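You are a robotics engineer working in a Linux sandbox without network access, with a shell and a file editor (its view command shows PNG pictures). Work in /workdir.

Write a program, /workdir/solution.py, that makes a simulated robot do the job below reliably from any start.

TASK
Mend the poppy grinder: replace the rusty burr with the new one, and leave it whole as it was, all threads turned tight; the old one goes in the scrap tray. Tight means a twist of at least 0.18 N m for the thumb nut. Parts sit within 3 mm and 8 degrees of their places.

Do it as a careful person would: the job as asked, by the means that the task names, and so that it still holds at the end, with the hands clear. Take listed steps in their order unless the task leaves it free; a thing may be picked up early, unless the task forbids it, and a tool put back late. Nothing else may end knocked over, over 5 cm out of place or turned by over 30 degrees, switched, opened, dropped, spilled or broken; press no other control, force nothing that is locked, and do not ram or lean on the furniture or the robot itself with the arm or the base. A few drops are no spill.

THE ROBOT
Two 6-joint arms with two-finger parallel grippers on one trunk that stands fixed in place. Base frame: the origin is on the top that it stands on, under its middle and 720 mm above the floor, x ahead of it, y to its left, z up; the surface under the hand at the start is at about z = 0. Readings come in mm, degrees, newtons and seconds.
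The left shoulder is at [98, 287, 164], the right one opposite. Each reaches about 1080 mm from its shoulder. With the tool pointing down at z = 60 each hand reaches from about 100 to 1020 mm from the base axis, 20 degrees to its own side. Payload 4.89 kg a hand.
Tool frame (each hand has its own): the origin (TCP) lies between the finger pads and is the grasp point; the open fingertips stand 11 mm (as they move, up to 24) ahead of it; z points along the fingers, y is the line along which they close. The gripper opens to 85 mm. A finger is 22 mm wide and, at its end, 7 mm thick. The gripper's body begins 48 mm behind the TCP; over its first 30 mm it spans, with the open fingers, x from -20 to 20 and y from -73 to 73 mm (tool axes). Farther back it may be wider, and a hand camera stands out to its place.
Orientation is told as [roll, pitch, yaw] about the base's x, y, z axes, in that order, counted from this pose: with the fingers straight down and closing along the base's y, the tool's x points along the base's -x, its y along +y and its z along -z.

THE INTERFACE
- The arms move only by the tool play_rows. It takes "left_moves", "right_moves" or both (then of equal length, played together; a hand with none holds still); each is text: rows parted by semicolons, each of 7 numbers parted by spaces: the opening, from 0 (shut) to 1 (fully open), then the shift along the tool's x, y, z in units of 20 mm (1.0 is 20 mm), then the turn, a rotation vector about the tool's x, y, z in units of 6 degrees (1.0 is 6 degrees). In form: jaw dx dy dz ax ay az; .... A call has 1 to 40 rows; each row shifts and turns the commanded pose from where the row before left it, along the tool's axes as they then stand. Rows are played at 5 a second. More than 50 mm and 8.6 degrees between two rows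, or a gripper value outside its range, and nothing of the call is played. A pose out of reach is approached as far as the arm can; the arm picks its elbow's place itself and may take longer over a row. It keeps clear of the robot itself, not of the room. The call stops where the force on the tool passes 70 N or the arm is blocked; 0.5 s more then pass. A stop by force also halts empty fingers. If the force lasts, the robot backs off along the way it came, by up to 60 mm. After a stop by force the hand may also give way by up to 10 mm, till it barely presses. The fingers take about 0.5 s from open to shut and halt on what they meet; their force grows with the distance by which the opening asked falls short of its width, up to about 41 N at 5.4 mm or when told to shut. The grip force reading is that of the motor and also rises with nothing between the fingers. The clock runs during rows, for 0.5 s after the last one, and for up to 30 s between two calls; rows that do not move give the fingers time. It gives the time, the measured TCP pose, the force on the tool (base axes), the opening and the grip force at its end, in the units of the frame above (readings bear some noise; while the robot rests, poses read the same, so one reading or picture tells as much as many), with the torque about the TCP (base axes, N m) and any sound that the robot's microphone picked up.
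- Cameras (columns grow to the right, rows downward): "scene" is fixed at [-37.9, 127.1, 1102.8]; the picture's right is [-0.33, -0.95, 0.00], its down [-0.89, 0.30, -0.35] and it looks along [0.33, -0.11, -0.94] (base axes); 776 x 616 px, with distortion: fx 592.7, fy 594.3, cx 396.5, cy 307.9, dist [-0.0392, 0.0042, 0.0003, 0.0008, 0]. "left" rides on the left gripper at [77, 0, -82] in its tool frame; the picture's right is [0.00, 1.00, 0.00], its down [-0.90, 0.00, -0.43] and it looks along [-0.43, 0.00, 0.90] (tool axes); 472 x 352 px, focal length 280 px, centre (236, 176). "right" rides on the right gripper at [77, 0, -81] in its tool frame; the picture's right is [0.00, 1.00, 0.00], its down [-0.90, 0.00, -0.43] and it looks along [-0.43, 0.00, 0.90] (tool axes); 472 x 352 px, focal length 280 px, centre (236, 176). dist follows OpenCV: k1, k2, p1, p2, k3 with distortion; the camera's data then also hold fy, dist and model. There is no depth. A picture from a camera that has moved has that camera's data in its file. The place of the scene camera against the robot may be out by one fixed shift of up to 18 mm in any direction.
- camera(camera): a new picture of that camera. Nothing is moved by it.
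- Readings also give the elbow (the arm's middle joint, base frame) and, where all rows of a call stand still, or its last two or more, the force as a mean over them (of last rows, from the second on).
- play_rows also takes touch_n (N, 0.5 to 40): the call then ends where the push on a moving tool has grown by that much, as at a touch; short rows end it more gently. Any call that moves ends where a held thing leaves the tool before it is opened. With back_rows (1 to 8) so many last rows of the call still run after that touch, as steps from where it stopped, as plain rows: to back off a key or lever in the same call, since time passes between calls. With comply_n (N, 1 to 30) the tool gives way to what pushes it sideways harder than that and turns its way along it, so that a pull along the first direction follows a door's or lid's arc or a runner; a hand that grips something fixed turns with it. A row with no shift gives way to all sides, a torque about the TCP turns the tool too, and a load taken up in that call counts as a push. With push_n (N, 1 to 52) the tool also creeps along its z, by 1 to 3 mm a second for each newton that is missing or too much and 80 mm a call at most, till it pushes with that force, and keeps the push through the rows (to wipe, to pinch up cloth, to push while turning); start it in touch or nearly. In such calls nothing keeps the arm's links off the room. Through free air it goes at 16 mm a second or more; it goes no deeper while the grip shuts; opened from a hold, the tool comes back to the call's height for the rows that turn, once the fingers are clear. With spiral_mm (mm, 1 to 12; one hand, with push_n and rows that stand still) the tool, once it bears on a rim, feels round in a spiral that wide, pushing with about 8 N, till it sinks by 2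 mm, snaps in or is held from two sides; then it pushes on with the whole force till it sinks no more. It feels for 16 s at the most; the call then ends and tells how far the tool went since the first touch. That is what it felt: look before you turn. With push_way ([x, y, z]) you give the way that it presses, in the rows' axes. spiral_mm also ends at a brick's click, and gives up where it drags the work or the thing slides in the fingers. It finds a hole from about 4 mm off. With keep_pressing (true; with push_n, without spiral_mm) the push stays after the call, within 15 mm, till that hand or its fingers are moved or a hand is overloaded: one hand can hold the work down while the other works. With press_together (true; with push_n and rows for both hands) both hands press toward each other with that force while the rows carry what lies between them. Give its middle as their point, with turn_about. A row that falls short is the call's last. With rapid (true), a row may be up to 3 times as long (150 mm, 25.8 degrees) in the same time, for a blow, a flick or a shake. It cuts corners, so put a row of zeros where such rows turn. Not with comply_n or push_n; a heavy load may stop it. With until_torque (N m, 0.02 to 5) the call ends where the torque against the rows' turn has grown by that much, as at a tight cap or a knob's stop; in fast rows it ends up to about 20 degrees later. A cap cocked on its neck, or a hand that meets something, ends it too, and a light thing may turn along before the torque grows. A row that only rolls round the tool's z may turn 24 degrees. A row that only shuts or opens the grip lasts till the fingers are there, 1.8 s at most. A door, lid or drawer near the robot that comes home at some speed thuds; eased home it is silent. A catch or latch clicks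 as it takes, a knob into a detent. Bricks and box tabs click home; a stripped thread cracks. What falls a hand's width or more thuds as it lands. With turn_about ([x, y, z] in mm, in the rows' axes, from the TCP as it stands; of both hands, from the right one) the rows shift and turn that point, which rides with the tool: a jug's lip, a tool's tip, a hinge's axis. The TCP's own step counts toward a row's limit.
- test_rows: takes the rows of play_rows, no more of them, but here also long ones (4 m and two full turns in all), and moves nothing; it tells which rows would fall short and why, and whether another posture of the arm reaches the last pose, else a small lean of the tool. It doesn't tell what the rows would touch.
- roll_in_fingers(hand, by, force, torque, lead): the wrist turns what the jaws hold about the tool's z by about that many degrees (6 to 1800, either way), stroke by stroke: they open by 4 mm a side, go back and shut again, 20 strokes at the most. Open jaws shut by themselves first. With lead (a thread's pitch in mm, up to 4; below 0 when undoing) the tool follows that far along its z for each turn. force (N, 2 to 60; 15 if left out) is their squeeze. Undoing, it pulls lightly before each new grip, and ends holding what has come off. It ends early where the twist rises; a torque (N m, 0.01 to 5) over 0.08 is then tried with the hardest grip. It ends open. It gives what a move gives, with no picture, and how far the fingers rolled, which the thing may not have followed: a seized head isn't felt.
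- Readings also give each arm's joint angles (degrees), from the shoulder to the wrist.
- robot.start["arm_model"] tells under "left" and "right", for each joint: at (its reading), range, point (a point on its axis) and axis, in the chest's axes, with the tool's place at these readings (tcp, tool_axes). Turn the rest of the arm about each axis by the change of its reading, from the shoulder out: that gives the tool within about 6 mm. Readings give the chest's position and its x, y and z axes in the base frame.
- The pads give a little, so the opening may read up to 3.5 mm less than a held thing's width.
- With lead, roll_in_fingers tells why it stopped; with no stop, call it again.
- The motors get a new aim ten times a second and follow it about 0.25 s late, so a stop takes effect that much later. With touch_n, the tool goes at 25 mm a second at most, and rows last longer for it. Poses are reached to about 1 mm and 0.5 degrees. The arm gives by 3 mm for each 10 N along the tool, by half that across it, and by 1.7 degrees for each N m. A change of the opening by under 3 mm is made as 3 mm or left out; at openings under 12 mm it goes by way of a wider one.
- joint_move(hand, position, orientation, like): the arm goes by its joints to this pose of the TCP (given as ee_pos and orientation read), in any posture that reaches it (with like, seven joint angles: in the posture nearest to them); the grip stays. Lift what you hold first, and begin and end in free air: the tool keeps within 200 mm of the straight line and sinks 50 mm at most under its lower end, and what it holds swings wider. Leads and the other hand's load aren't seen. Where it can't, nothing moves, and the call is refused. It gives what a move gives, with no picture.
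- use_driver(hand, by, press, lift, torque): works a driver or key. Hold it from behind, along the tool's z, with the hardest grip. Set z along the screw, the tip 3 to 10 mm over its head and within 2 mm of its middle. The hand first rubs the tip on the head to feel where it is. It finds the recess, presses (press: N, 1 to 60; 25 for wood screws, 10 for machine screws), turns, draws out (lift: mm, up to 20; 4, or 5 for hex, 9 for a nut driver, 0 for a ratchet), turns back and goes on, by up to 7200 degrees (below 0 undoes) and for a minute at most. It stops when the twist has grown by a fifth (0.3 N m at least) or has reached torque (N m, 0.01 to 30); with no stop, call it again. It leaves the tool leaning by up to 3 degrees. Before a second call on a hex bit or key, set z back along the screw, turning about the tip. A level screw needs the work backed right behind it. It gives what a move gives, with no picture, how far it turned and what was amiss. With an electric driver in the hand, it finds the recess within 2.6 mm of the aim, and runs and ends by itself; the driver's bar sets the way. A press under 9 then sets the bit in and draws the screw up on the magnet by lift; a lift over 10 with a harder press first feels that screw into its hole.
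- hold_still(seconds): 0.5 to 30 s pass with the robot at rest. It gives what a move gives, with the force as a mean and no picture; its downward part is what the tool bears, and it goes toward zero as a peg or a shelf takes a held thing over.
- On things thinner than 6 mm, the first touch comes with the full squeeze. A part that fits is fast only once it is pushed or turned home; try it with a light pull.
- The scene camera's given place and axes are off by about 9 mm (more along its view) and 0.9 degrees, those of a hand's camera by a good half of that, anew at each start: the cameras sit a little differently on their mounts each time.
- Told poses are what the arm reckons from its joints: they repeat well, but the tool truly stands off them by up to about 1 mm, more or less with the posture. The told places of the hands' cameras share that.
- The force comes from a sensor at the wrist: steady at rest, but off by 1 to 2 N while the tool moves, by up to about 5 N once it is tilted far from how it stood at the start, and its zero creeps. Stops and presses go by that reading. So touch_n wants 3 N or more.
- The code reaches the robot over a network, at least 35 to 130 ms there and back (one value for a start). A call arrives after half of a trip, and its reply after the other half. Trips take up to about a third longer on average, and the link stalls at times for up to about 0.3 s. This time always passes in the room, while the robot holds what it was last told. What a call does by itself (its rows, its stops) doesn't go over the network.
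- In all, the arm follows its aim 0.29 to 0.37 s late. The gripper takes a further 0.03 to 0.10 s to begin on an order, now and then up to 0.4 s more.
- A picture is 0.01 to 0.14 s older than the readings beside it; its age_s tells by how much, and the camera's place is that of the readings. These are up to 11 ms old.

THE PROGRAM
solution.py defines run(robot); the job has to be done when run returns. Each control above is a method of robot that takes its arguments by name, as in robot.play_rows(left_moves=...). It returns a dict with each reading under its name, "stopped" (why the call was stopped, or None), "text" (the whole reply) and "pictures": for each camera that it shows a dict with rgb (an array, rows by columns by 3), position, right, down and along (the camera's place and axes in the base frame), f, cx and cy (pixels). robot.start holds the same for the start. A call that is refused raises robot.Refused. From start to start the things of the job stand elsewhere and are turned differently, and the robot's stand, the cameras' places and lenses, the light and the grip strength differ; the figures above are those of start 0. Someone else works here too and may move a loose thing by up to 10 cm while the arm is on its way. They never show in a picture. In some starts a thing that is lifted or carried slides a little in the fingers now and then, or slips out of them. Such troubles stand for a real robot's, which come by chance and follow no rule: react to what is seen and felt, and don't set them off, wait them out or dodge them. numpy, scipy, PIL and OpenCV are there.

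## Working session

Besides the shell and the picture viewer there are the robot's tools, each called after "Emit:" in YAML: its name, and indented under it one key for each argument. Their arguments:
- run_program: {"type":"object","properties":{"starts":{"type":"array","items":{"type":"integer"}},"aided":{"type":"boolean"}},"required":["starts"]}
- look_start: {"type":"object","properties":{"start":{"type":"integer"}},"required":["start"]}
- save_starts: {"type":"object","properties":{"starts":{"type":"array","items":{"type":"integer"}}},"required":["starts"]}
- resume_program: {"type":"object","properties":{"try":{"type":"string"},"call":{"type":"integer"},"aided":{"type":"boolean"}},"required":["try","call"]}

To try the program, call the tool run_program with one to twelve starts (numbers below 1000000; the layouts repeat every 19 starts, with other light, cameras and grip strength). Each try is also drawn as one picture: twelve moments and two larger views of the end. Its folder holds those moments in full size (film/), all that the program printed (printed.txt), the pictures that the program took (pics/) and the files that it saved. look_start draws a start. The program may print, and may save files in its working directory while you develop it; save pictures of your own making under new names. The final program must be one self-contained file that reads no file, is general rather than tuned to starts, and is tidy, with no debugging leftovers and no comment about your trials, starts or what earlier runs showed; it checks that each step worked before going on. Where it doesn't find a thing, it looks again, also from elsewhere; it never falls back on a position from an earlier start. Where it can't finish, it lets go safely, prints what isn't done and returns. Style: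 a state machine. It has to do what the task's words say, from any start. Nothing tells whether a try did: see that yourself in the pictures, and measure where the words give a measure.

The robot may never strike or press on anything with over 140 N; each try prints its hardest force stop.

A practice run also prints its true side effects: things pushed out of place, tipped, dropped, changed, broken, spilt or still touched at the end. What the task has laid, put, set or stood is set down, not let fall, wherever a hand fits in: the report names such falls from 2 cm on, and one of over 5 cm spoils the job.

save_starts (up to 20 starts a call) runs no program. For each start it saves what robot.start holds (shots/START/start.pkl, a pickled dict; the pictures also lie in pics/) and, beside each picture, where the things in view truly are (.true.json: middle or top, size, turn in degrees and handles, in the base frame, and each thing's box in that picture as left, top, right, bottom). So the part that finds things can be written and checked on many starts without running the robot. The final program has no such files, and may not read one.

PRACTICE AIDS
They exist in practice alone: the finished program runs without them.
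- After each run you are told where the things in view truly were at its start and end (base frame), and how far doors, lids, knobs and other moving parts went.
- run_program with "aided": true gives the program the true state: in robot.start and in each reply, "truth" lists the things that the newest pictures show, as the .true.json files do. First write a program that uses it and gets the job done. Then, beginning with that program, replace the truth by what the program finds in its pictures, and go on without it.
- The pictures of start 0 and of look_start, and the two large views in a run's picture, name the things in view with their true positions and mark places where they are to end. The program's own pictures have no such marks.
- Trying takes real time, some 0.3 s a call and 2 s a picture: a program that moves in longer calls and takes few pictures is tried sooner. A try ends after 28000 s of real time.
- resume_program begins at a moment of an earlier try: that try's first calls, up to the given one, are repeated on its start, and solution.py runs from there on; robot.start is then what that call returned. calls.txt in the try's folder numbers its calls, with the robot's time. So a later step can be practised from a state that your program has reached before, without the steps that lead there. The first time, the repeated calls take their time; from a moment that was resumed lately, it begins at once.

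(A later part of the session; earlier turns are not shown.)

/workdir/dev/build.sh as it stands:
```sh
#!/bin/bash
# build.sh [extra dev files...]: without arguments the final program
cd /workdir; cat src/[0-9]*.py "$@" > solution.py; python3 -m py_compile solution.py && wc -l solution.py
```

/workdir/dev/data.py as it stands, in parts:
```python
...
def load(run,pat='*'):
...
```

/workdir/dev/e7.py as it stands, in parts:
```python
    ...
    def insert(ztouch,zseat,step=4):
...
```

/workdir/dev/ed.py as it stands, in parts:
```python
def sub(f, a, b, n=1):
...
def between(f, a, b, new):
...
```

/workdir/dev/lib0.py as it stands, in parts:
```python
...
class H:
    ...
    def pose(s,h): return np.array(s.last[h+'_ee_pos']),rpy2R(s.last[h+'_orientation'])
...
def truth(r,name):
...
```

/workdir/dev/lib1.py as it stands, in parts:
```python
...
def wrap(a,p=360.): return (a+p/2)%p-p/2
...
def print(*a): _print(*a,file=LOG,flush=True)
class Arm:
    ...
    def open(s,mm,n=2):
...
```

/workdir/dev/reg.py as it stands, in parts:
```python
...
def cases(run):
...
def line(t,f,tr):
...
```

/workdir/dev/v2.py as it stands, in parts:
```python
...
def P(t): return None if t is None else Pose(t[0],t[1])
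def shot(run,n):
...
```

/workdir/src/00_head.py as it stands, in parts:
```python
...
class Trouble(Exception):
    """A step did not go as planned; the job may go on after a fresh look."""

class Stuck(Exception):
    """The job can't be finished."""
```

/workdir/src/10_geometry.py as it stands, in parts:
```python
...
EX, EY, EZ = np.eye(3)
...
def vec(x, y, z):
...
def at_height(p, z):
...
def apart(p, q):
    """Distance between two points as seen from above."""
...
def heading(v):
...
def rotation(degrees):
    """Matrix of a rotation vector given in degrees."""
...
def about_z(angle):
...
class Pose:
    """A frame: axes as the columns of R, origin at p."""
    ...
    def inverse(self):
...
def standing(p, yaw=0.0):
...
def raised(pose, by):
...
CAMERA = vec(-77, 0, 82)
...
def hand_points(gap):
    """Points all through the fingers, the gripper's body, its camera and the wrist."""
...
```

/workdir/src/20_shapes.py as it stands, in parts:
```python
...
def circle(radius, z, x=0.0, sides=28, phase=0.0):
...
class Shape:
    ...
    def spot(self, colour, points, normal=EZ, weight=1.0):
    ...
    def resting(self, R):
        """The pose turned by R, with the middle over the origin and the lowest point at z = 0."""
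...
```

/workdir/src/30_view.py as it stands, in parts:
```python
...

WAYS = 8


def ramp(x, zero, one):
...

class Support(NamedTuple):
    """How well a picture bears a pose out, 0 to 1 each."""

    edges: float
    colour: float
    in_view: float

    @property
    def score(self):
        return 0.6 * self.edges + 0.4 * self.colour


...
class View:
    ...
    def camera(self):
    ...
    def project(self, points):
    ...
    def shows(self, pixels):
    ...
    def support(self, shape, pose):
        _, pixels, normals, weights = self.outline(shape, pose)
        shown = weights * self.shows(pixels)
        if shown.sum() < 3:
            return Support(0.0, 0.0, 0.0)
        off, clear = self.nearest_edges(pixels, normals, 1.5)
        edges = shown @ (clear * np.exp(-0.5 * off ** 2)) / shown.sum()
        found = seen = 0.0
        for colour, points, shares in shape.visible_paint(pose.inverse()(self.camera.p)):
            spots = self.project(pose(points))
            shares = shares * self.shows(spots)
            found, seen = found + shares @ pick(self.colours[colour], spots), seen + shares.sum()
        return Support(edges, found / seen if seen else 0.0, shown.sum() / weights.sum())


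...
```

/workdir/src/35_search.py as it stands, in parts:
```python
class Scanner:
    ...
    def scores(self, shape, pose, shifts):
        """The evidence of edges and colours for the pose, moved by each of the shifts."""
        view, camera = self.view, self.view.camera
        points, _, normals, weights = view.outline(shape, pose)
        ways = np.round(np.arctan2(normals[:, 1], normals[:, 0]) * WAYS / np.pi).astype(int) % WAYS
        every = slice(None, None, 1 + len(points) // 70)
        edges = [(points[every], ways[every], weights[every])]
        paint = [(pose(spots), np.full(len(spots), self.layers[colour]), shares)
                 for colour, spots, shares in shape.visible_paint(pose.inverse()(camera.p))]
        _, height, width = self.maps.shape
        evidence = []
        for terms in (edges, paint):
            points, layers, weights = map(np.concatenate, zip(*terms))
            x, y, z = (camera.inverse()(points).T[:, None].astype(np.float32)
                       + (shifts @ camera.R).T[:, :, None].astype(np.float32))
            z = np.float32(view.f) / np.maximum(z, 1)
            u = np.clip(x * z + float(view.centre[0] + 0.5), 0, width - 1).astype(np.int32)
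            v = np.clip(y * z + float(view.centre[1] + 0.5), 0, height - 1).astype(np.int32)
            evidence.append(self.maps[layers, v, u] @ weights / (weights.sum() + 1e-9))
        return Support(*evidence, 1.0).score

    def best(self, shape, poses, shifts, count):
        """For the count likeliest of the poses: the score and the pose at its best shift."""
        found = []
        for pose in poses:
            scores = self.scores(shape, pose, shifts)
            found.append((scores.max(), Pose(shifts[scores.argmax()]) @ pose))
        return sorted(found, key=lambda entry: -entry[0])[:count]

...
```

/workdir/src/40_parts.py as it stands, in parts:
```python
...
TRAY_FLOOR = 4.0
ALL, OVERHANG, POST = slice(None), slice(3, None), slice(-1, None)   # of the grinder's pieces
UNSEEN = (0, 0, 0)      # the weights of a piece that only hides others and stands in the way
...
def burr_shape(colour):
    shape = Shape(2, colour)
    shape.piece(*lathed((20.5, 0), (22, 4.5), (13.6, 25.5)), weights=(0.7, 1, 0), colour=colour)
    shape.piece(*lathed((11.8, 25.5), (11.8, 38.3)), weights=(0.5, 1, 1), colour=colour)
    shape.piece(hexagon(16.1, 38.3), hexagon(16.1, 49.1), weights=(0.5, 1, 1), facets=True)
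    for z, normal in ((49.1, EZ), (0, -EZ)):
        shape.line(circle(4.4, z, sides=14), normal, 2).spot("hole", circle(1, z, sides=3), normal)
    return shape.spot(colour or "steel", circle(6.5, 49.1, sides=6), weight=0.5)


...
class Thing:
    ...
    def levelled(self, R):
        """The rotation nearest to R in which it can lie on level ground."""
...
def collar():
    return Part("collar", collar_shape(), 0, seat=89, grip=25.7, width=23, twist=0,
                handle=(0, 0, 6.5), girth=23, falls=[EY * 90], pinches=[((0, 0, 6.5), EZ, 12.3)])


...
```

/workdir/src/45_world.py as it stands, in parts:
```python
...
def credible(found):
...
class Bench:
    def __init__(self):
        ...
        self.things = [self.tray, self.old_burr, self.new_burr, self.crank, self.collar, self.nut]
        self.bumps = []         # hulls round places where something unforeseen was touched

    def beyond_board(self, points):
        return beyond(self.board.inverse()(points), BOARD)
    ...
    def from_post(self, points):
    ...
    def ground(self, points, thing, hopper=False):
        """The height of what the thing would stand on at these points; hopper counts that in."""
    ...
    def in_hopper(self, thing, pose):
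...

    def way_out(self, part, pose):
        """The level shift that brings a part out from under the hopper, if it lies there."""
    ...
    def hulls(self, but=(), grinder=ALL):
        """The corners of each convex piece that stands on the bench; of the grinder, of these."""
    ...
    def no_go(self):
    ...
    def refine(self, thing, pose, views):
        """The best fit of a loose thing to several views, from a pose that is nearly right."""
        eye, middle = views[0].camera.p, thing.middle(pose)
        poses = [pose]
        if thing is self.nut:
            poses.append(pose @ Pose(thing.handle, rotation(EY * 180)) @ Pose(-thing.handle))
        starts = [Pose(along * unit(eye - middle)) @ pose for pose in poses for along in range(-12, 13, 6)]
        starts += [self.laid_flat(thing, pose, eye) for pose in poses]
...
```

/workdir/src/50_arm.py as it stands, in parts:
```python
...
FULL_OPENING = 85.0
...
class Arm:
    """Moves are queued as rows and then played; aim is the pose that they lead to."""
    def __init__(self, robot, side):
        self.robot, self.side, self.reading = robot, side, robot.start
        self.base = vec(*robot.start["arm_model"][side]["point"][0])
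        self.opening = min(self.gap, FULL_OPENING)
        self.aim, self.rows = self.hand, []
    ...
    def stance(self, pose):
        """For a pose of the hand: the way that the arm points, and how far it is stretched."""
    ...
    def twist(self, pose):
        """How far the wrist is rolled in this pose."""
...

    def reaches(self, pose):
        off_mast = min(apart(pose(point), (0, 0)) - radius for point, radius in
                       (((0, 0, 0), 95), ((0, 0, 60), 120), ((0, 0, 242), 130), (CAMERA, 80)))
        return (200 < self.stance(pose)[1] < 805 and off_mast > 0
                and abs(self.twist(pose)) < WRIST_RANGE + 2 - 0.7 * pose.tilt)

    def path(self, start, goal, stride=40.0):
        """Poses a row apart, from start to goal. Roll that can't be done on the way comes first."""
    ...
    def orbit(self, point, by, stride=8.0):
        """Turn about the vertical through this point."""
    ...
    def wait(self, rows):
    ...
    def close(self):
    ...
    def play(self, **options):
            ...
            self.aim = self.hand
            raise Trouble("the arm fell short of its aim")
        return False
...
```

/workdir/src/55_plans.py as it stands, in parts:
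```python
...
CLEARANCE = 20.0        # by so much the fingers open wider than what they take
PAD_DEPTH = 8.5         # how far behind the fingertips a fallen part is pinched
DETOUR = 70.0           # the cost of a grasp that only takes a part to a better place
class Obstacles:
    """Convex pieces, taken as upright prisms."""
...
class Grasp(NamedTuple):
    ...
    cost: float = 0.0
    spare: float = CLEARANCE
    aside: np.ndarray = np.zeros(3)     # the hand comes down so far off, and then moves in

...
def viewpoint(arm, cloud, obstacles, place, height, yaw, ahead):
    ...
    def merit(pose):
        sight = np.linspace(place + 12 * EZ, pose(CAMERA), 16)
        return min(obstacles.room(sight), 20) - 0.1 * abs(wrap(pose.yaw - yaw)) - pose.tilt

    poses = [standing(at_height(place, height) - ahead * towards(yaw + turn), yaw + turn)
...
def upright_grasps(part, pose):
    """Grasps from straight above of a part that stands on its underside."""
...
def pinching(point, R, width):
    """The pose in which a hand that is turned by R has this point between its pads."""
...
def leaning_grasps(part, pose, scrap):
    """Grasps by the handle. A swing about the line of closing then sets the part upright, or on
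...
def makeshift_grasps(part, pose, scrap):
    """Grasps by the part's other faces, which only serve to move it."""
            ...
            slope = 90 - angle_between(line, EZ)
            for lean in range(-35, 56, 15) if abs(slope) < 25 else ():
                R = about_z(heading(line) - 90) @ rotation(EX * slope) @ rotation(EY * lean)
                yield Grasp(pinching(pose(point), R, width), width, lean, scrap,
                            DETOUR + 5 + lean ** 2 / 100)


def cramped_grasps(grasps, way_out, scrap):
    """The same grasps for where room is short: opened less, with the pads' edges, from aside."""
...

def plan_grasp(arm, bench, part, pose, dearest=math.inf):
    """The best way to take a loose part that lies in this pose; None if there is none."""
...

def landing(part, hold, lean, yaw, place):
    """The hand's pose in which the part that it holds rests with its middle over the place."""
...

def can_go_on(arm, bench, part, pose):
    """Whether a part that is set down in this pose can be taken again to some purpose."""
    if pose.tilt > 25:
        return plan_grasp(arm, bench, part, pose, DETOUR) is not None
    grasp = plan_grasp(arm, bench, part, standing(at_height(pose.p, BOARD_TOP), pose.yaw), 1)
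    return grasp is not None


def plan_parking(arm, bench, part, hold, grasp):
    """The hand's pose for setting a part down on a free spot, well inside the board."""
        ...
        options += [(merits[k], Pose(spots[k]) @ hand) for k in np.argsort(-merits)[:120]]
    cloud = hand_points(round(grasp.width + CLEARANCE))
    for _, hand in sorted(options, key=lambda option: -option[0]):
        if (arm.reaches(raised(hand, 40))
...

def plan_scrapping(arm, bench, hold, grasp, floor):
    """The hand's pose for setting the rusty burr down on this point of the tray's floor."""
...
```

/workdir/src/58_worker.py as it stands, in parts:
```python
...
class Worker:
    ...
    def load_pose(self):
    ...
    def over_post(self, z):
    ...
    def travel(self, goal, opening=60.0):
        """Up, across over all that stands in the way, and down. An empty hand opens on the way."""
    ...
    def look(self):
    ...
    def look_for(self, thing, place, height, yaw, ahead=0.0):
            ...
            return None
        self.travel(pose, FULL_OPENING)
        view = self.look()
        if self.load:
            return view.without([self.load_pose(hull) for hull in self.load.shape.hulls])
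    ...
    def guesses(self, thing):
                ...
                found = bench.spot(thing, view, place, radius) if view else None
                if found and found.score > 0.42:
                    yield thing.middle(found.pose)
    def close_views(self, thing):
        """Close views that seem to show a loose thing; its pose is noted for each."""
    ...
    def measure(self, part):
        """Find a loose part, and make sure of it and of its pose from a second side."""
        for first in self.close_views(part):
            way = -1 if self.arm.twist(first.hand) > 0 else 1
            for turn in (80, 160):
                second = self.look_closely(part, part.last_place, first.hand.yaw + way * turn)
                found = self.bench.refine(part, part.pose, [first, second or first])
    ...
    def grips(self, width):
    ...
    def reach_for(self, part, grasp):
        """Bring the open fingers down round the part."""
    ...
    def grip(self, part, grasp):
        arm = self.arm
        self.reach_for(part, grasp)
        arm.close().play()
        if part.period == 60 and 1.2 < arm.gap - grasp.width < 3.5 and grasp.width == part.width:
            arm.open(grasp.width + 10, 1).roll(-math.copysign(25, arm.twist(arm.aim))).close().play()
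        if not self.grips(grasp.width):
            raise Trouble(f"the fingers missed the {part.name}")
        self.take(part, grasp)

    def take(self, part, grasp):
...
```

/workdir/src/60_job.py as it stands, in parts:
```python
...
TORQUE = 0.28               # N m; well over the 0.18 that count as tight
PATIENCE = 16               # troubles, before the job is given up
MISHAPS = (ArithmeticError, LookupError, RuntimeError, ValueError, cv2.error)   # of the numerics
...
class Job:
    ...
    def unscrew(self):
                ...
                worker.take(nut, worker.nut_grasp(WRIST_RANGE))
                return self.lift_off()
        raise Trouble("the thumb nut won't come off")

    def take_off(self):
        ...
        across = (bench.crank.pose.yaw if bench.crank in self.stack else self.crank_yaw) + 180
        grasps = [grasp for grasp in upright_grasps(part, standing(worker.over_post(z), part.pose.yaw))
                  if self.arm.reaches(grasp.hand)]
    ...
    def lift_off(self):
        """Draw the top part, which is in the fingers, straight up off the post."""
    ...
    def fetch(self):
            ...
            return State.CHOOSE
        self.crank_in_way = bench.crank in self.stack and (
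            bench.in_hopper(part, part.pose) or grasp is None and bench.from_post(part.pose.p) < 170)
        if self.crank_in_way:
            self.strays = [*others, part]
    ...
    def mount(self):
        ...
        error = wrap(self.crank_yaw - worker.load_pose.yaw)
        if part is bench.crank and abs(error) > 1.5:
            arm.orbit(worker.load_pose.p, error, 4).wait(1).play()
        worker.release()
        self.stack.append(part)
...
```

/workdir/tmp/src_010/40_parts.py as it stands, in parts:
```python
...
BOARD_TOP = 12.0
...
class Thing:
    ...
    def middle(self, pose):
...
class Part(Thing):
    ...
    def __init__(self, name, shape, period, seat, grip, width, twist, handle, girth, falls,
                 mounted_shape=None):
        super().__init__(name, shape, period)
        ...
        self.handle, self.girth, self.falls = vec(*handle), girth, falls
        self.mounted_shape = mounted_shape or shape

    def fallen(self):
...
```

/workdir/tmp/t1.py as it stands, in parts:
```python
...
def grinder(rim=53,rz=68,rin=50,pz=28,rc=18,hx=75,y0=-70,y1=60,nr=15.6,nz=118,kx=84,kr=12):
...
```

```bash
cd /workdir && cp -r src tmp/src_013 && cat dev/ed.py && cat > tmp/e1.py <<'E'
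import sys; sys.path.insert(0,'dev')
from ed import *
sub('src/00_head.py','''class Stuck(Exception):''','''class OutOfReach(Trouble):
    """The arm ended short of its aim."""


class Stuck(Exception):''')
# colour falls back on the edges
sub('src/30_view.py','''WAYS = 8
''','''WAYS = 8
LITTLE_PAINT = 0.06     # where no more of a shape's colours shows, its edges speak for them
''')
sub('src/30_view.py','found = seen = 0.0','found, seen = LITTLE_PAINT * edges, LITTLE_PAINT')
sub('src/30_view.py','found / seen if seen else 0.0','found / seen')
sub('src/35_search.py','''        evidence = []
''','''        evidence = [0.0]
''')
sub('src/35_search.py','''            evidence.append(self.maps[layers, v, u] @ weights / (weights.sum() + 1e-9))
        return Support(*evidence, 1.0).score''','''            evidence.append((self.maps[layers, v, u] @ weights + LITTLE_PAINT * evidence[-1])
                            / (weights.sum() + LITTLE_PAINT))
        return Support(*evidence[1:], 1.0).score''')
# the robot's own columns
sub('src/50_arm.py','''        self.base = vec(*robot.start["arm_model"][side]["point"][0])
''','''        bases = {name: vec(*robot.start["arm_model"][name]["point"][0]) for name in ("left", "right")}
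        self.base = bases.pop(side)
        # The camera's mast and the arms' own feet, each with the room that it takes.
        self.columns = [(vec(0, 0, 0), 50), (*bases.values(), 85), (self.base, 170)]
''')
sub('src/50_arm.py','''    def reaches(self, pose):
        off_mast = min(apart(pose(point), (0, 0)) - radius for point, radius in
                       (((0, 0, 0), 95), ((0, 0, 60), 120), ((0, 0, 242), 130), (CAMERA, 80)))
        return (200 < self.stance(pose)[1] < 805 and off_mast > 0
''','''    def from_robot(self, point):
        return min(apart(point, column) - radius for column, radius in self.columns)

    def reaches(self, pose):
        girths = [((0, 0, 0), 45), ((0, 0, 60), 70), ((0, 0, 242), 80), (CAMERA, 30)]
        return (200 < self.stance(pose)[1] < 805
                and all(self.from_robot(pose(point)) > radius for point, radius in girths)
''')
sub('src/50_arm.py','raise Trouble("the arm fell short','raise OutOfReach("the arm fell short')
sub('src/58_worker.py','''        self.travel(pose, FULL_OPENING)
        view = self.look()
        if self.load''','''        with suppress(OutOfReach):
            self.travel(pose, FULL_OPENING)
        view = self.look()
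        if self.load''')
sub('src/58_worker.py','if found and found.score > 0.42:','if found and found.score > 0.42 and self.arm.from_robot(found.pose.p) > 0:')
# reversible collar
sub('src/40_parts.py','''                 mounted_shape=None):''','''                 mounted_shape=None, reversible=False):''')
sub('src/40_parts.py','''        self.mounted_shape = mounted_shape or shape
''','''        self.mounted_shape, self.reversible = mounted_shape or shape, reversible

    def turned_over(self, pose):
        return pose @ Pose(self.handle, rotation(EY * 180)) @ Pose(-self.handle)

    def right_way_up(self, pose):
        return self.turned_over(pose) if self.reversible and pose.tilt > 90 else pose

    def note(self, pose):
        super().note(self.right_way_up(pose))
''')
sub('src/40_parts.py','''                handle=(0, 0, 6.5), girth=23, falls=[EY * 90], pinches=[((0, 0, 6.5), EZ, 12.3)])''','''                handle=(0, 0, 6.5), girth=23, falls=[EY * 90], pinches=[((0, 0, 6.5), EZ, 12.3)],
                reversible=True)''')
sub('src/45_world.py','''        poses = [pose]
        if thing is self.nut:
            poses.append(pose @ Pose(thing.handle, rotation(EY * 180)) @ Pose(-thing.handle))
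''','''        poses = [pose, thing.turned_over(pose)] if thing is self.nut else [pose]
''')
sub('src/45_world.py','''        self.bumps = []         # hulls round places where something unforeseen was touched
''','''        self.bumps = []         # hulls round places where something unforeseen was touched
        self.misses = []        # the hand's poses in the grasps that have just failed
''')
sub('src/45_world.py','''    def way_out(self''','''    def under_crank(self, part):
        """Whether a part lies in the hopper while the crank is on the post."""
        crank = self.crank.pose
        return (part is not self.crank and crank is not None and self.from_post(crank.p) < 5
                and self.in_hopper(part, part.pose))

    def way_out(self''')
sub('src/58_worker.py','''        for first in self.close_views(part):
            way =''','''        for first in self.close_views(part):
            if self.bench.under_crank(part):
                return
            way =''')
sub('src/58_worker.py','''        """Find a loose part, and make sure of it and of its pose from a second side."""''','''        """Find a loose part and, unless the crank hides it, make sure of it from a second side."""''')
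sub('src/60_job.py','''        self.crank_in_way = bench.crank in self.stack and (
            bench.in_hopper(part, part.pose) or grasp is None and bench.from_post(part.pose.p) < 170)
''','''        self.crank_in_way = bench.under_crank(part) or (
            grasp is None and bench.crank in self.stack and bench.from_post(part.pose.p) < 170)
''')
# grips
sub('src/58_worker.py','''        arm = self.arm
        self.reach_for(part, grasp)
''','''        arm = self.arm
        self.bench.misses.append(grasp.hand)
        self.reach_for(part, grasp)
''')
sub('src/58_worker.py','''        if not self.grips(grasp.width):
            raise Trouble(f"the fingers missed the {part.name}")
        self.take(part, grasp)
''','''        if grasp.cost >= DETOUR and abs(arm.gap - grasp.width) < 4:
            grasp = grasp._replace(width=arm.gap)
        if not self.grips(grasp.width):
            raise Trouble(f"the fingers missed the {part.name}")
        self.bench.misses.clear()
        self.take(part, grasp)
''')
# plans
sub('src/55_plans.py','''    spare: float = CLEARANCE
''','''    leeway: float = PAD_DEPTH + 1       # by so much it may be raised to keep off the ground
    spare: float = CLEARANCE
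''')
sub('src/55_plans.py','''        sight = np.linspace(place + 12 * EZ, pose(CAMERA), 16)
        return min(obstacles.room(sight), 20) - 0.1 * abs(wrap(pose.yaw - yaw)) - pose.tilt
''','''        room = np.minimum(obstacles.room(np.linspace([place + 12 * EZ], [pose(CAMERA)], 16)), 20)
        return room.min() + 3 * room.mean() - 0.1 * abs(wrap(pose.yaw - yaw)) - pose.tilt
''')
sub('src/55_plans.py','''                            DETOUR + 5 + lean ** 2 / 100)
''','''                            DETOUR + 5 + lean ** 2 / 100, PAD_DEPTH + (1 if part.period else 7))
''')
sub('src/55_plans.py','''            for lean in range(-35, 56, 15) if abs(slope) < 25 else ():
                R = about_z(heading(line) - 90) @ rotation(EX * slope) @ rotation(EY * lean)
''','''            for lean in range(-35, 56, 15) if abs(slope) < 38 else ():
                R = about_z(heading(line) - 90) @ rotation(EX * slope / 2) @ rotation(EY * lean)
''')
between('src/55_plans.py','def plan_grasp(','def landing(','''def skewed_grasps(grasps, middle):
    """The same grasps of a ring, turned so that the fingers have to swing it round as they close."""
    return [grasp._replace(hand=standing(middle, skew) @ Pose(-middle) @ grasp.hand,
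                           cost=grasp.cost + 10 + abs(skew))
            for grasp in grasps for skew in (-34, -17, 17, 34)
            if grasp.cost >= DETOUR and grasp.spare == CLEARANCE and grasp.hand.tilt < 30]


def ill_luck(bench, hand):
    """What counts against a grasp for being like those that have just failed."""
    return 25 * sum(np.linalg.norm(hand.p - miss.p) < 5 and abs(hand.R[:, 0] @ miss.R[:, 0]) > 0.975
                    for miss in bench.misses)


def possible_grasps(bench, part, pose, dearest):
    scrap = part is bench.old_burr
    grasps = [*leaning_grasps(part, pose, scrap), *makeshift_grasps(part, pose, scrap)]
    if pose.tilt < 4:
        grasps += upright_grasps(part, pose)
    if part.reversible and pose.tilt > 65:
        grasps += leaning_grasps(part, part.turned_over(pose), scrap)
    grasps = [grasp for grasp in grasps if grasp.cost < dearest]
    grasps += cramped_grasps(grasps, bench.way_out(part, pose), scrap)
    if not part.period and pose.slant > 8:
        grasps += skewed_grasps(grasps, part.middle(pose))
    return sorted((grasp for grasp in grasps if grasp.cost < dearest), key=lambda grasp: grasp.cost)


def plan_grasp(arm, bench, part, pose, dearest=math.inf):
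    """The best way to take a loose part that lies in this pose; None if there is none."""
    hopper = bench.in_hopper(part, pose)
    obstacles = Obstacles(bench.hulls([part], POST if hopper else ALL) + bench.no_go())
    best, best_merit = None, -math.inf
    for grasp in possible_grasps(bench, part, pose, dearest):
        if 12 - grasp.cost < best_merit:
            break
        points = grasp.hand(np.vstack([hand_points(round(grasp.width + extra))
                                       for extra in (0, grasp.spare)]))
        sunk = max(0, np.max(bench.ground(points, part, hopper) + 0.8 - points[:, 2]))
        hand, points = raised(grasp.hand, sunk), points + sunk * EZ
        over = raised(Pose(grasp.aside) @ hand, 35)
        if sunk > grasp.leeway or not (arm.reaches(hand) and arm.reaches(over)):
            continue
        room = obstacles.room(points + grasp.aside)
        if grasp.aside.any():
            room = min(room, *(obstacles.room(points + u * grasp.aside, True) for u in (0, 0.5)))
        merit = (min(room, 12) - grasp.cost - sunk - ill_luck(bench, hand)
                 - 0.02 * abs(arm.twist(hand) - arm.twist(arm.aim))
                 - 0.03 * bench.beyond_board(points).max())
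        if room > (0.5 if hopper else 2) and merit > best_merit:
            best, best_merit = grasp._replace(hand=hand), merit
    return best


def plan_taking_off(arm, bench, stack, pose, yaw):
    """The grasp for the top part on the post: as near to yaw as what lies in the hopper allows."""
    part = stack[-1]
    grasps = list(upright_grasps(part, pose))
    if part is bench.crank:
        point, _, width = part.pinches[-1]
        hand = pinching(pose(point) + 2 * EZ, about_z(yaw), width)
        grasps.append(Grasp(hand, width, ready=False, cost=12))
    grasps += [grasp._replace(spare=9, cost=grasp.cost + 4) for grasp in grasps]
    obstacles = Obstacles(bench.hulls(stack, NONE) + bench.no_go())

    def merit(grasp):
        room = obstacles.room(grasp.hand(hand_points(round(grasp.width + grasp.spare))))
        return (3 * min(room, 6) - grasp.cost - ill_luck(bench, grasp.hand)
                - 0.03 * abs(wrap(grasp.hand.yaw - yaw)))

    return max((grasp for grasp in grasps if arm.reaches(grasp.hand)), key=merit)


''')
between('src/55_plans.py','def can_go_on(','def plan_parking(','''def can_go_on(arm, bench, part, pose):
    """Whether a part that is set down in this pose can be taken again to some purpose."""
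    rest = part.shape.resting(part.levelled(part.right_way_up(pose).R))
    rest = Pose(at_height(part.middle(pose) - part.middle(rest), BOARD_TOP)) @ rest
    return plan_grasp(arm, bench, part, rest, 1 if rest.tilt < 4 else DETOUR - 15) is not None


''')
between('src/55_plans.py','    for _, hand in sorted(options','def plan_scrapping(','''    free = []
    for _, hand in sorted(options, key=lambda option: -option[0]):
        if arm.reaches(raised(hand, 40)) and obstacles.room(hand(cloud)) > 10:
            if can_go_on(arm, bench, part, hand @ hold):
                return hand
            free.append(hand)
    if not free:
        raise Stuck(f"there is no free spot for the {part.name}")
    return free[0]


''')
sub('src/55_plans.py','''    cloud = hand_points(round(grasp.width + CLEARANCE))
''','''    cloud = np.vstack([hand_points(round(grasp.width + CLEARANCE)), hold(part.shape.corners)])
''')
sub('src/40_parts.py','''ALL, OVERHANG, POST = slice(None), slice(3, None), slice(-1, None)   # of the grinder's pieces''','''ALL, OVERHANG, POST, NONE = slice(6), slice(3, 6), slice(5, 6), slice(0)    # of the grinder's pieces''')
between('src/60_job.py','        grasps = [grasp for grasp in upright_grasps(part, standing(','        return self.lift_off()\n\n    def lift_off','''        pose = standing(worker.over_post(z), part.pose.yaw)
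        worker.grip(part, plan_taking_off(self.arm, bench, self.stack, pose, across))
''')
sub('src/60_job.py','''        if part is bench.crank and abs(error) > 1.5:
            arm.orbit(worker.load_pose.p, error, 4).wait(1).play()
''','''        if part is bench.crank and abs(error) > 2:
            hub, play = worker.load_pose.p, math.copysign(CRANK_PLAY, error)
            arm.orbit(hub, error + play, 4).wait(1).orbit(hub, -play, 4).wait(1).play()
''')
sub('src/60_job.py','PATIENCE = 16               #','CRANK_PLAY = 6.0            # so far the crank turns before it takes the burr along\nPATIENCE = 30               #')
E
python3 tmp/e1.py && dev/build.sh && python3 dev/mock.py | grep -A1 Done && cat tmp/g1.py
```

```text
def sub(f, a, b, n=1):
    f='/workdir/src/'+f if not f.startswith(('/','dev')) else f
    s=open(f).read(); assert s.count(a)>=1, (f,a); assert n!=1 or s.count(a)==1, (f,a,s.count(a)); open(f,'w').write(s.replace(a,b))
def between(f, a, b, new):
    f='/workdir/src/'+f
    s=open(f).read(); i=s.index(a); j=s.index(b,i) if b else len(s); open(f,'w').write(s[:i]+new+s[j:])Traceback (most recent call last):
  File "/workdir/tmp/e1.py", line 3, in <module>
    sub('src/00_head.py','''class Stuck(Exception):''','''class OutOfReach(Trouble):
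    ~~~^^^^^^^^^^^^^^^^^^^^^^^^^^^^^^^^^^^^^^^^^^^^^^^^^^^^^^^^^^^^^^^^^^^^^^^^^^^^^
        """The arm ended short of its aim."""
        ^^^^^^^^^^^^^^^^^^^^^^^^^^^^^^^^^^^^^
    
    
    
    
    class Stuck(Exception):''')
    ^^^^^^^^^^^^^^^^^^^^^^^^^^^
  File "/workdir/dev/ed.py", line 3, in sub
    s=open(f).read(); assert s.count(a)>=1, (f,a); assert n!=1 or s.count(a)==1, (f,a,s.count(a)); open(f,'w').write(s.replace(a,b))
      ~~~~^^^
FileNotFoundError: [Errno 2] No such file or directory: '/workdir/src/src/00_head.py'
```

```bash
cd /workdir && sed -i "s#'src/#'#g; s#if abs(slope) < 38 else#if abs(slope) < (25 if part.period else 40) else#; s#R = about_z(heading(line) - 90) @ rotation(EX \* slope / 2) @ rotation(EY \* lean)#R = about_z(heading(line) - 90) @ rotation(EX * np.clip(slope, -22, 22))\n                R = R @ rotation(EY * lean)#" tmp/e1.py && python3 tmp/e1.py && dev/build.sh && python3 dev/mock.py | grep -A1 Done && cat tmp/g1.py
```

```text
2102 solution.py
Done: the new burr is in, the thumb nut is tightened to 0.28 N m and the rusty burr is in the scrap tray.
323 INSPECT thumb nut [315.  35. 280.] 46 0 [  0.   0. 102.]
--
Done: the new burr is in, the thumb nut is tightened to 0.28 N m and the rusty burr is in the scrap tray.
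  t 304 calls 131 shots 45 twist 158 cpu 3.3 {'rusty burr': [-155.0, 170.0, 16.0], 'crank': [0.0, -0.0, 77.0], 'collar': [-0.0, 0.0, 89.0], 'thumb nut': [0.0, 0.0, 102.0], 'new burr': [-0.0, -0.0, 39.0]} 0
Done: the new burr is in, the thumb nut is tightened to 0.28 N m and the rusty burr is in the scrap tray.
  t 305 calls 131 shots 45 twist 158 cpu 2.6 {'rusty burr': [-211.0, 105.0, 16.0], 'crank': [0.0, 0.0, 77.0], 'collar': [-0.0, -0.0, 89.0], 'thumb nut': [0.0, 0.0, 102.0], 'new burr': [-0.0, -0.0, 39.0]} 0
Done: the new burr is in, the thumb nut is tightened to 0.28 N m and the rusty burr is in the scrap tray.
  t 307 calls 131 shots 45 twist 158 cpu 2.5 {'rusty burr': [-210.0, 116.0, 16.0], 'crank': [0.0, -0.0, 77.0], 'collar': [0.0, 0.0, 89.0], 'thumb nut': [0.0, 0.0, 102.0], 'new burr': [0.0, 0.0, 39.0]} 0
import sys,time; sys.path.insert(0,'dev')
from mock import *
rng=np.random.default_rng(int(sys.argv[1]))
L=[(0,(240,40),-94,(-125,158)),(10,(293,156),-90,(-155,170)),(14,(159,36),-93,(-219,106))]
import collections
res=collections.defaultdict(list)
def inside(shape,pose,pts):
    q=pose.inverse()(pts)
    return any(((q@n.T-o).max(1)<-0.5).any() for n,o in shape.solids)
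for it in range(int(sys.argv[2])):
    k,post,g,tray=L[it%3]; m=Mock(k,post,g,tray,(-170,60)); b=m.b; b.tray.note(m.P['scrap tray']); arm=Arm(m,'right')
    part=[b.new_burr,b.crank,b.collar,b.nut][rng.integers(4)]
    if part is not b.new_burr: b.new_burr.note(m.G@Pose((0,0,39)))
    hop=part is not b.crank and rng.random()<0.25
    while True:
        a=rng.uniform(0,360)
        if hop:
            if part is b.new_burr: tilt,r=[(20,20),(30,22),(75,28),(100,28)][rng.integers(4)]
            else: tilt,r=(rng.choice([30,40,150,90]),rng.uniform(24,30))
            off=rng.choice([0,90]) if tilt in(90,75,100) else 0
            if tilt==150: off=180
            R=about_z(a+180+off)@rotation(EY*tilt); pose=Pose(m.G.p+r*towards(a))@part.shape.resting(R)
            c=pose(part.shape.corners); pose=raised(pose,np.max(b.ground(c,part,True)-c[:,2])); kind='hop%d/%d'%(tilt,off); break
        falls=[np.zeros(3)]+list(part.falls); f=falls[rng.integers(len(falls))]
        p=m.G.p+rng.uniform(45,140)*towards(a); pose=Pose(at_height(p,b.ground(p,part)))@part.shape.resting(about_z(rng.uniform(0,360))@rotation(f))
        kind='t%d'%round(pose.tilt); c=pose(part.shape.corners)
        dense=np.vstack([c]+[(pose(h)+pose(h)[::-1])/2 for h in part.shape.hulls])
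        if min(apart(q,(0,0)) for q in c)>60 and not inside(b.body,m.G,dense) and np.ptp(b.ground(c[c[:,2]<c[:,2].min()+2],part))<1 and abs(b.clearance(part,pose))<1: break
    t0=time.process_time(); gr=plan_grasp(arm,b,part,pose)
    res[part.name,kind].append((gr is not None,time.process_time()-t0))
    if gr is None and len(sys.argv)>3: print(part.name,kind,k,m.G.inverse()(part.middle(pose)).round(),'axis',round(heading(m.G.R.T@pose.axis)))
for k in sorted(res): a=np.array(res[k],float); print(k,'%d/%d'%(a[:,0].sum(),len(a)),'max cpu %.1f'%a[:,1].max())
```

```bash
cd /workdir && (python3 tmp/g1.py 1 300 > tmp/g1.out 2>&1 &) ; BAD=1 timeout 570 python3 dev/reg.py '012_*' '013_*' | cut -c1-190; cat tmp/g1.out
```

```text
BAD 012 109 48 collar | err [ 0.8 -0.6 -0.7] tilt 0/0 s 0.77 e 0.65 c 0.94 v 1.00 | err [ 0.4 -0.7 -0.2] tilt 4/0 s 0.74 e 0.77 c 0.80 v 1.00
BAD 013 112 36 crank | err [ 0.   1.6 -5.8] tilt 90/93 s 0.70 e 0.58 c 0.93 v 1.00 | err [-0.1  1.6 -5.8] tilt 90/93 s 0.60 e 0.47 c 0.85 v 1.00
BAD 013 112 82 crank | err [ 2.3  1.2 -0.8] tilt 90/73 s 0.68 e 0.55 c 0.92 v 1.00 | err [ 1.9  1.1 -0.8] tilt 90/73 s 0.61 e 0.48 c 0.86 v 1.00
BAD 013 112 89 crank | err [-0.3 -4.3 -0.8] tilt 90/73 s 0.66 e 0.52 c 0.92 v 1.00 | err [-0.  -4.4 -0.8] tilt 90/73 s 0.55 e 0.39 c 0.84 v 1.00
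BAD 013 114 14 thumb nut | err [ 2.5 -4.1  3.8] tilt 83/99 s 0.58 e 0.47 c 0.89 v 1.00 | err [ 1.6 -2.7  2.1] tilt 90/99 s 0.54 e 0.41 c 0.89 v 0.84
BAD 013 115 14 thumb nut | err [-0.5 -3.2  1.5] tilt 32/151 s 0.59 e 0.41 c 0.97 v 0.86 | err [-1.7 -4.2  4.1] tilt 32/151 s 0.55 e 0.34 c 0.96 v 0.84
BAD 013 116 23 crank | err [-0.7 -0.5  5.1] tilt 88/93 s 0.65 e 0.57 c 0.92 v 1.00 | err [-0.2 -1.1  3.4] tilt 90/93 s 0.63 e 0.53 c 0.82 v 1.00
BAD 013 116 34 crank | err [-4.9 -6.3  6.1] tilt 73/90 s 0.54 e 0.45 c 0.73 v 1.00 | err [-5.2 -6.4  6.1] tilt 73/90 s 0.45 e 0.33 c 0.67 v 1.00
BAD 013 116 84 crank | err [3.5 0.1 1.2] tilt 89/116 s 0.59 e 0.48 c 0.91 v 1.00 | err [3.  0.5 4.6] tilt 90/116 s 0.51 e 0.35 c 0.81 v 1.00
BAD 013 117 123 thumb nut | err [-9.1  0.6  7.3] tilt 52/0 s 0.65 e 0.67 c 0.96 v 0.43 | err [-5.7  0.2  8. ] tilt 90/0 s 0.21 e 0.35 c 0.48 v 0.14
BAD 013 118 64 new burr | err [ 9.8 -1.1  1.1] tilt 105/105 s 0.52 e 0.30 c 0.91 v 1.00 | err [10.8 -1.2  0.9] tilt 105/105 s 0.40 e 0.29 c 0.60 v 1.00
BAD 013 119 129 new burr | err [19.1 -7.7  1.1] tilt 105/105 s 0.10 e 0.33 c 0.33 v 0.02 | err [17.6 -4.6  0.9] tilt 105/105 s 0.18 e 0.41 c 0.41 v 0.03
BAD 013 120 17 collar | err [ 0.8 -5.2  1. ] tilt 67/120 s 0.63 e 0.54 c 0.92 v 0.80 | err [ 1.8 -6.2  4.5] tilt 64/120 s 0.54 e 0.55 c 0.83 v 0.87
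BAD 013 121 47 crank | err [  7.7 -26.3  35.2] tilt 30/164 s -0.25 e 0.00 c 0.00 v 0.00 | err [  7.7 -26.3  35.2] tilt 30/164 s -0.25 e 0.00 c 0.00 v 0.00
BAD 013 122 72 thumb nut | err [ 0.7 -7.6  9.2] tilt 32/153 s 0.59 e 0.40 c 0.97 v 0.93 | err [ 0.6 -4.3  4. ] tilt 32/153 s 0.50 e 0.32 c 0.94 v 0.82
BAD 013 122 143 thumb nut | err [  2.2 -10.4   6.8] tilt 33/151 s 0.58 e 0.39 c 0.95 v 0.97 | err [ 1.2 -7.7  1.6] tilt 28/151 s 0.52 e 0.33 c 0.89 v 0.96
BAD 013 123 89 collar | err [ 1.  -0.6  0.6] tilt 118/116 s 0.77 e 0.72 c 0.98 v 0.88 | err [ 0.9 -1.8  2.7] tilt 115/116 s 0.75 e 0.70 c 0.96 v 0.82
rusty burr 7 ok 7 median err 0.71 edges 0.61 score 0.74 min 0.69 cpu 0.6
new burr 30 ok 28 median err 0.76 edges 0.62 score 0.72 min 0.18 cpu 0.7
crank 56 ok 49 median err 1.62 edges 0.74 score 0.74 min -0.25 cpu 1.8
collar 27 ok 24 median err 0.89 edges 0.72 score 0.77 min 0.54 cpu 0.2
thumb nut 32 ok 27 median err 0.78 edges 0.67 score 0.75 min 0.21 cpu 0.3
('collar', 'hop150/180') 3/3 max cpu 0.1
('collar', 'hop30/0') 1/1 max cpu 0.0
('collar', 'hop40/0') 4/4 max cpu 0.1
('collar', 'hop90/0') 3/3 max cpu 0.1
('collar', 'hop90/90') 1/1 max cpu 0.2
('collar', 't0') 24/28 max cpu 3.0
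('collar', 't90') 18/23 max cpu 4.7
('crank', 't0') 15/15 max cpu 0.2
('crank', 't163') 23/23 max cpu 0.2
('crank', 't73') 19/20 max cpu 3.0
('crank', 't90') 17/17 max cpu 0.1
('new burr', 'hop100/0') 2/2 max cpu 0.1
('new burr', 'hop100/90') 2/2 max cpu 0.0
('new burr', 'hop20/0') 7/7 max cpu 0.0
('new burr', 'hop30/0') 6/6 max cpu 0.1
('new burr', 'hop75/0') 1/1 max cpu 0.0
('new burr', 'hop75/90') 3/3 max cpu 0.0
('new burr', 't0') 26/28 max cpu 2.2
('new burr', 't105') 32/38 max cpu 1.0
('thumb nut', 'hop150/180') 5/5 max cpu 0.1
('thumb nut', 'hop30/0') 3/3 max cpu 0.1
('thumb nut', 'hop90/0') 4/4 max cpu 0.1
('thumb nut', 'hop90/90') 4/4 max cpu 0.2
('thumb nut', 't0') 17/19 max cpu 2.5
('thumb nut', 't180') 16/18 max cpu 1.9
('thumb nut', 't90') 19/22 max cpu 2.8
```

```bash
cd /workdir && cat > tmp/a7.py <<'E'
import sys; sys.path.insert(0,'dev')
from v2 import *
import time
class R: start=pickle.load(open('shots/0/start.pkl','rb'))
arm=Arm(R,'right')
for n in (59,61,66):
    b,v=shot('013_start119',n); th=b.new_burr
    f=b.spot(th,v,vec(272,222,0),25 if n!=61 else 170); print(n,th.middle(f.pose).round(),f.score,f.support)
b,v2=shot('013_start123',133); _,v1=shot('013_start123',132); t=b.collar
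t.note(b.refine(t,t.pose,[v1,v2]).pose); t0=time.time()
for k in range(4):
    g=plan_grasp(arm,b,t,t.pose); print(g.hand.p-b.grinder.p,g.hand.yaw,g.hand.tilt,g[1:],time.time()-t0); b.misses.append(g.hand)
b.misses=[]
for run,n in (('013_start114',25),('013_start122',134)):
    b,v=shot(run,n); st=[b.old_burr if run[-3:]=='114' else b.new_burr,b.crank]
    g=plan_taking_off(arm,b,st,standing(at_height(b.grinder.p,77),b.crank.pose.yaw),b.crank.pose.yaw+180); print(g.hand.p-b.grinder.p,g.hand.yaw,g[1:])
b,v=shot('013_start120',38); t0=time.time(); hold=P(v.d['hold'])
h=plan_parking(arm,b,b.collar,hold,Grasp(v.hand,23,-10)); print(h.p,h.yaw,can_go_on(arm,b,b.collar,h@hold),time.time()-t0)
E
python3 tmp/a7.py
```

```text
59 [290. 224.  28.] 0.5417467861688822 Support(edges=np.float64(0.3285793200234285), colour=np.float64(0.9114979853870626), in_view=np.float64(1.0))
61 [284. 221.  28.] 0.5807737880556898 Support(edges=np.float64(0.3710759763640325), colour=np.float64(0.9453205055931758), in_view=np.float64(1.0))
66 [286. 221.  28.] 0.5254094743060401 Support(edges=np.float64(0.2867091386518863), colour=np.float64(0.9334599777872707), in_view=np.float64(1.0))
[ 24.10755444 -10.11986558  99.48771511] -3.2620635736747987 18.561310596114577 (12.3, -5, False, 95.25, 15.5, 20.0, array([0., 0., 0.])) 1.0691070556640625
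[ 28.03301112 -10.93427464 100.71901998] -5.628553180061986 20.422061644401005 (12.3, 10, False, 96.0, 15.5, 20.0, array([0., 0., 0.])) 2.3301780223846436
[ 31.35284042 -12.00434701  99.76546766] -8.048783685215241 30.407574385656407 (12.3, 25, False, 101.25, 15.5, 20.0, array([0., 0., 0.])) 3.969613552093506
[18.26443643 -9.33003234 98.00090069] 160.52872260632284 20.422061644400987 (12.3, 10, False, 103.0, 15.5, 20.0, array([0., 0., 0.])) 5.856815576553345
[ -3.01160804 -44.89911154 102.49506558] 86.16263337322867 (12.5, 0.0, False, 12, 9.5, 20.0, array([0., 0., 0.]))
[  0.21892347 -44.99946747 102.49506558] 90.27874312124878 (12.5, 0.0, False, 12, 9.5, 20.0, array([0., 0., 0.]))
[274.680161    54.78582966  45.86524424] 90.00000000000085 True 0.2526133060455322
```

```bash
cd /workdir && python3 - <<'E'
import sys; sys.path.insert(0,'dev')
from ed import *
sub('40_parts.py','''    for z, normal in ((49.1, EZ), (0, -EZ)):
        shape.line(circle(4.4, z, sides=14), normal, 2).spot("hole", circle(1, z, sides=3), normal)
''','''    for z, normal, weight in ((49.1, EZ, 1), (0, -EZ, 0.05)):
        shape.line(circle(4.4, z, sides=14), normal, 2)
        shape.spot("hole", circle(1, z, sides=3), normal, weight)
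''')
E
cat > tmp/a8.py <<'E'
import sys,re; sys.path.insert(0,'dev')
from reg import *
res=[]
for run in ('013_start118','013_start119'):
    for n,kind,name,rest in cases(run):
        if name!='new burr' or kind!='spot' or n>90: continue
        b,v=shot(run,n); t=b.new_burr; tr=v.truth.get('new burr'); t.pose=None
        if not tr or tr['tilt']<60 or not v.shows(v.project(np.array([tr['centre']])))[0]: continue
        far=v.hand.p[2]>250
        f=b.spot(t,v,np.array(tr['centre'])+[6,-5,0],170 if far else 25)
        s,e,_=line(t,f,tr); res.append(e<4 and credible(f))
        if not res[-1]: print(run,n,far,s)
print(sum(res),len(res))
E
python3 tmp/a8.py
```

```text
013_start118 63 False err [-1.1 -2.4  1.1] tilt 105/105 s 0.48 e 0.50 c 0.50 v 1.00
013_start118 69 False err [-1.3 -2.   1.1] tilt 105/105 s 0.48 e 0.50 c 0.50 v 1.00
013_start118 78 True err [ -8.8 -18.7   9.5] tilt 0/105 s 0.52 e 0.38 c 0.74 v 1.00
013_start119 61 True err [  5.9 -16.    9.6] tilt 0/105 s 0.52 e 0.35 c 0.77 v 1.00
013_start119 64 False err [ -3.8 -11.5  15.2] tilt 48/105 s 0.49 e 0.37 c 0.82 v 0.85
013_start119 65 True err [  5.6 -18.    9.6] tilt 0/105 s 0.53 e 0.32 c 0.84 v 1.00
013_start119 72 False err [10.8 -6.1  8.4] tilt 83/105 s 0.40 e 0.28 c 0.79 v 0.64
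013_start119 75 True err [ 4.4 -7.8  9.5] tilt 0/105 s 0.46 e 0.37 c 0.60 v 1.00
013_start119 77 False err [  8.3 -14.4   9.5] tilt 0/105 s 0.54 e 0.31 c 0.90 v 1.00
013_start119 78 False err [ -3.8 -12.5  16.6] tilt 47/105 s 0.48 e 0.37 c 0.80 v 0.84
013_start119 79 True err [  5.7 -17.2   9.6] tilt 0/105 s 0.52 e 0.32 c 0.82 v 1.00
44 55
```

```bash
cd /workdir && python3 - <<'E'
import sys; sys.path.insert(0,'dev')
from ed import *
sub('30_view.py','LITTLE_PAINT = 0.06     # where no more of a shape\'s colours shows, its edges speak for them\n','')
sub('30_view.py','found, seen = LITTLE_PAINT * edges, LITTLE_PAINT','found = seen = 0.0')
sub('30_view.py','found / seen,','colour_share(found, seen, edges),')
sub('30_view.py','''class Support(NamedTuple):''','''def colour_share(found, seen, edges):
    """The share of a shape's colours that is found; where few can be seen, its edges stand in."""
    return (found + 0.06 * np.minimum(1.3 * edges, 1)) / (seen + 0.06)


class Support(NamedTuple):''')
between('35_search.py','        evidence = [0.0]','    def best(','''
        def gather(terms):
            points, layers, weights = map(np.concatenate, zip(*terms))
            x, y, z = (camera.inverse()(points).T[:, None].astype(np.float32)
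                       + (shifts @ camera.R).T[:, :, None].astype(np.float32))
            z = np.float32(view.f) / np.maximum(z, 1)
            u = np.clip(x * z + float(view.centre[0] + 0.5), 0, width - 1).astype(np.int32)
            v = np.clip(y * z + float(view.centre[1] + 0.5), 0, height - 1).astype(np.int32)
            return self.maps[layers, v, u] @ weights, weights.sum() + 1e-9

        share = np.divide(*gather(edges))
        return Support(share, colour_share(*gather(paint), share), 1.0).score

''')
E
python3 tmp/a8.py | tail -4; python3 dev/mock.py | grep -c Done; dev/build.sh dev/wrap.py dev/inject.py dev/plan_hop.py
```

```text
013_start119 64 False err [ 0.5 -4.1  4.8] tilt 111/105 s 0.54 e 0.56 c 0.73 v 0.73
013_start119 72 False err [ 0.2 -4.6  1.1] tilt 105/105 s 0.49 e 0.50 c 0.65 v 0.54
013_start119 85 True err [ -42.9 -128.6   14.7] tilt 105/105 s 0.62 e 0.64 c 0.84 v 0.45
52 55
4
2230 solution.py
```

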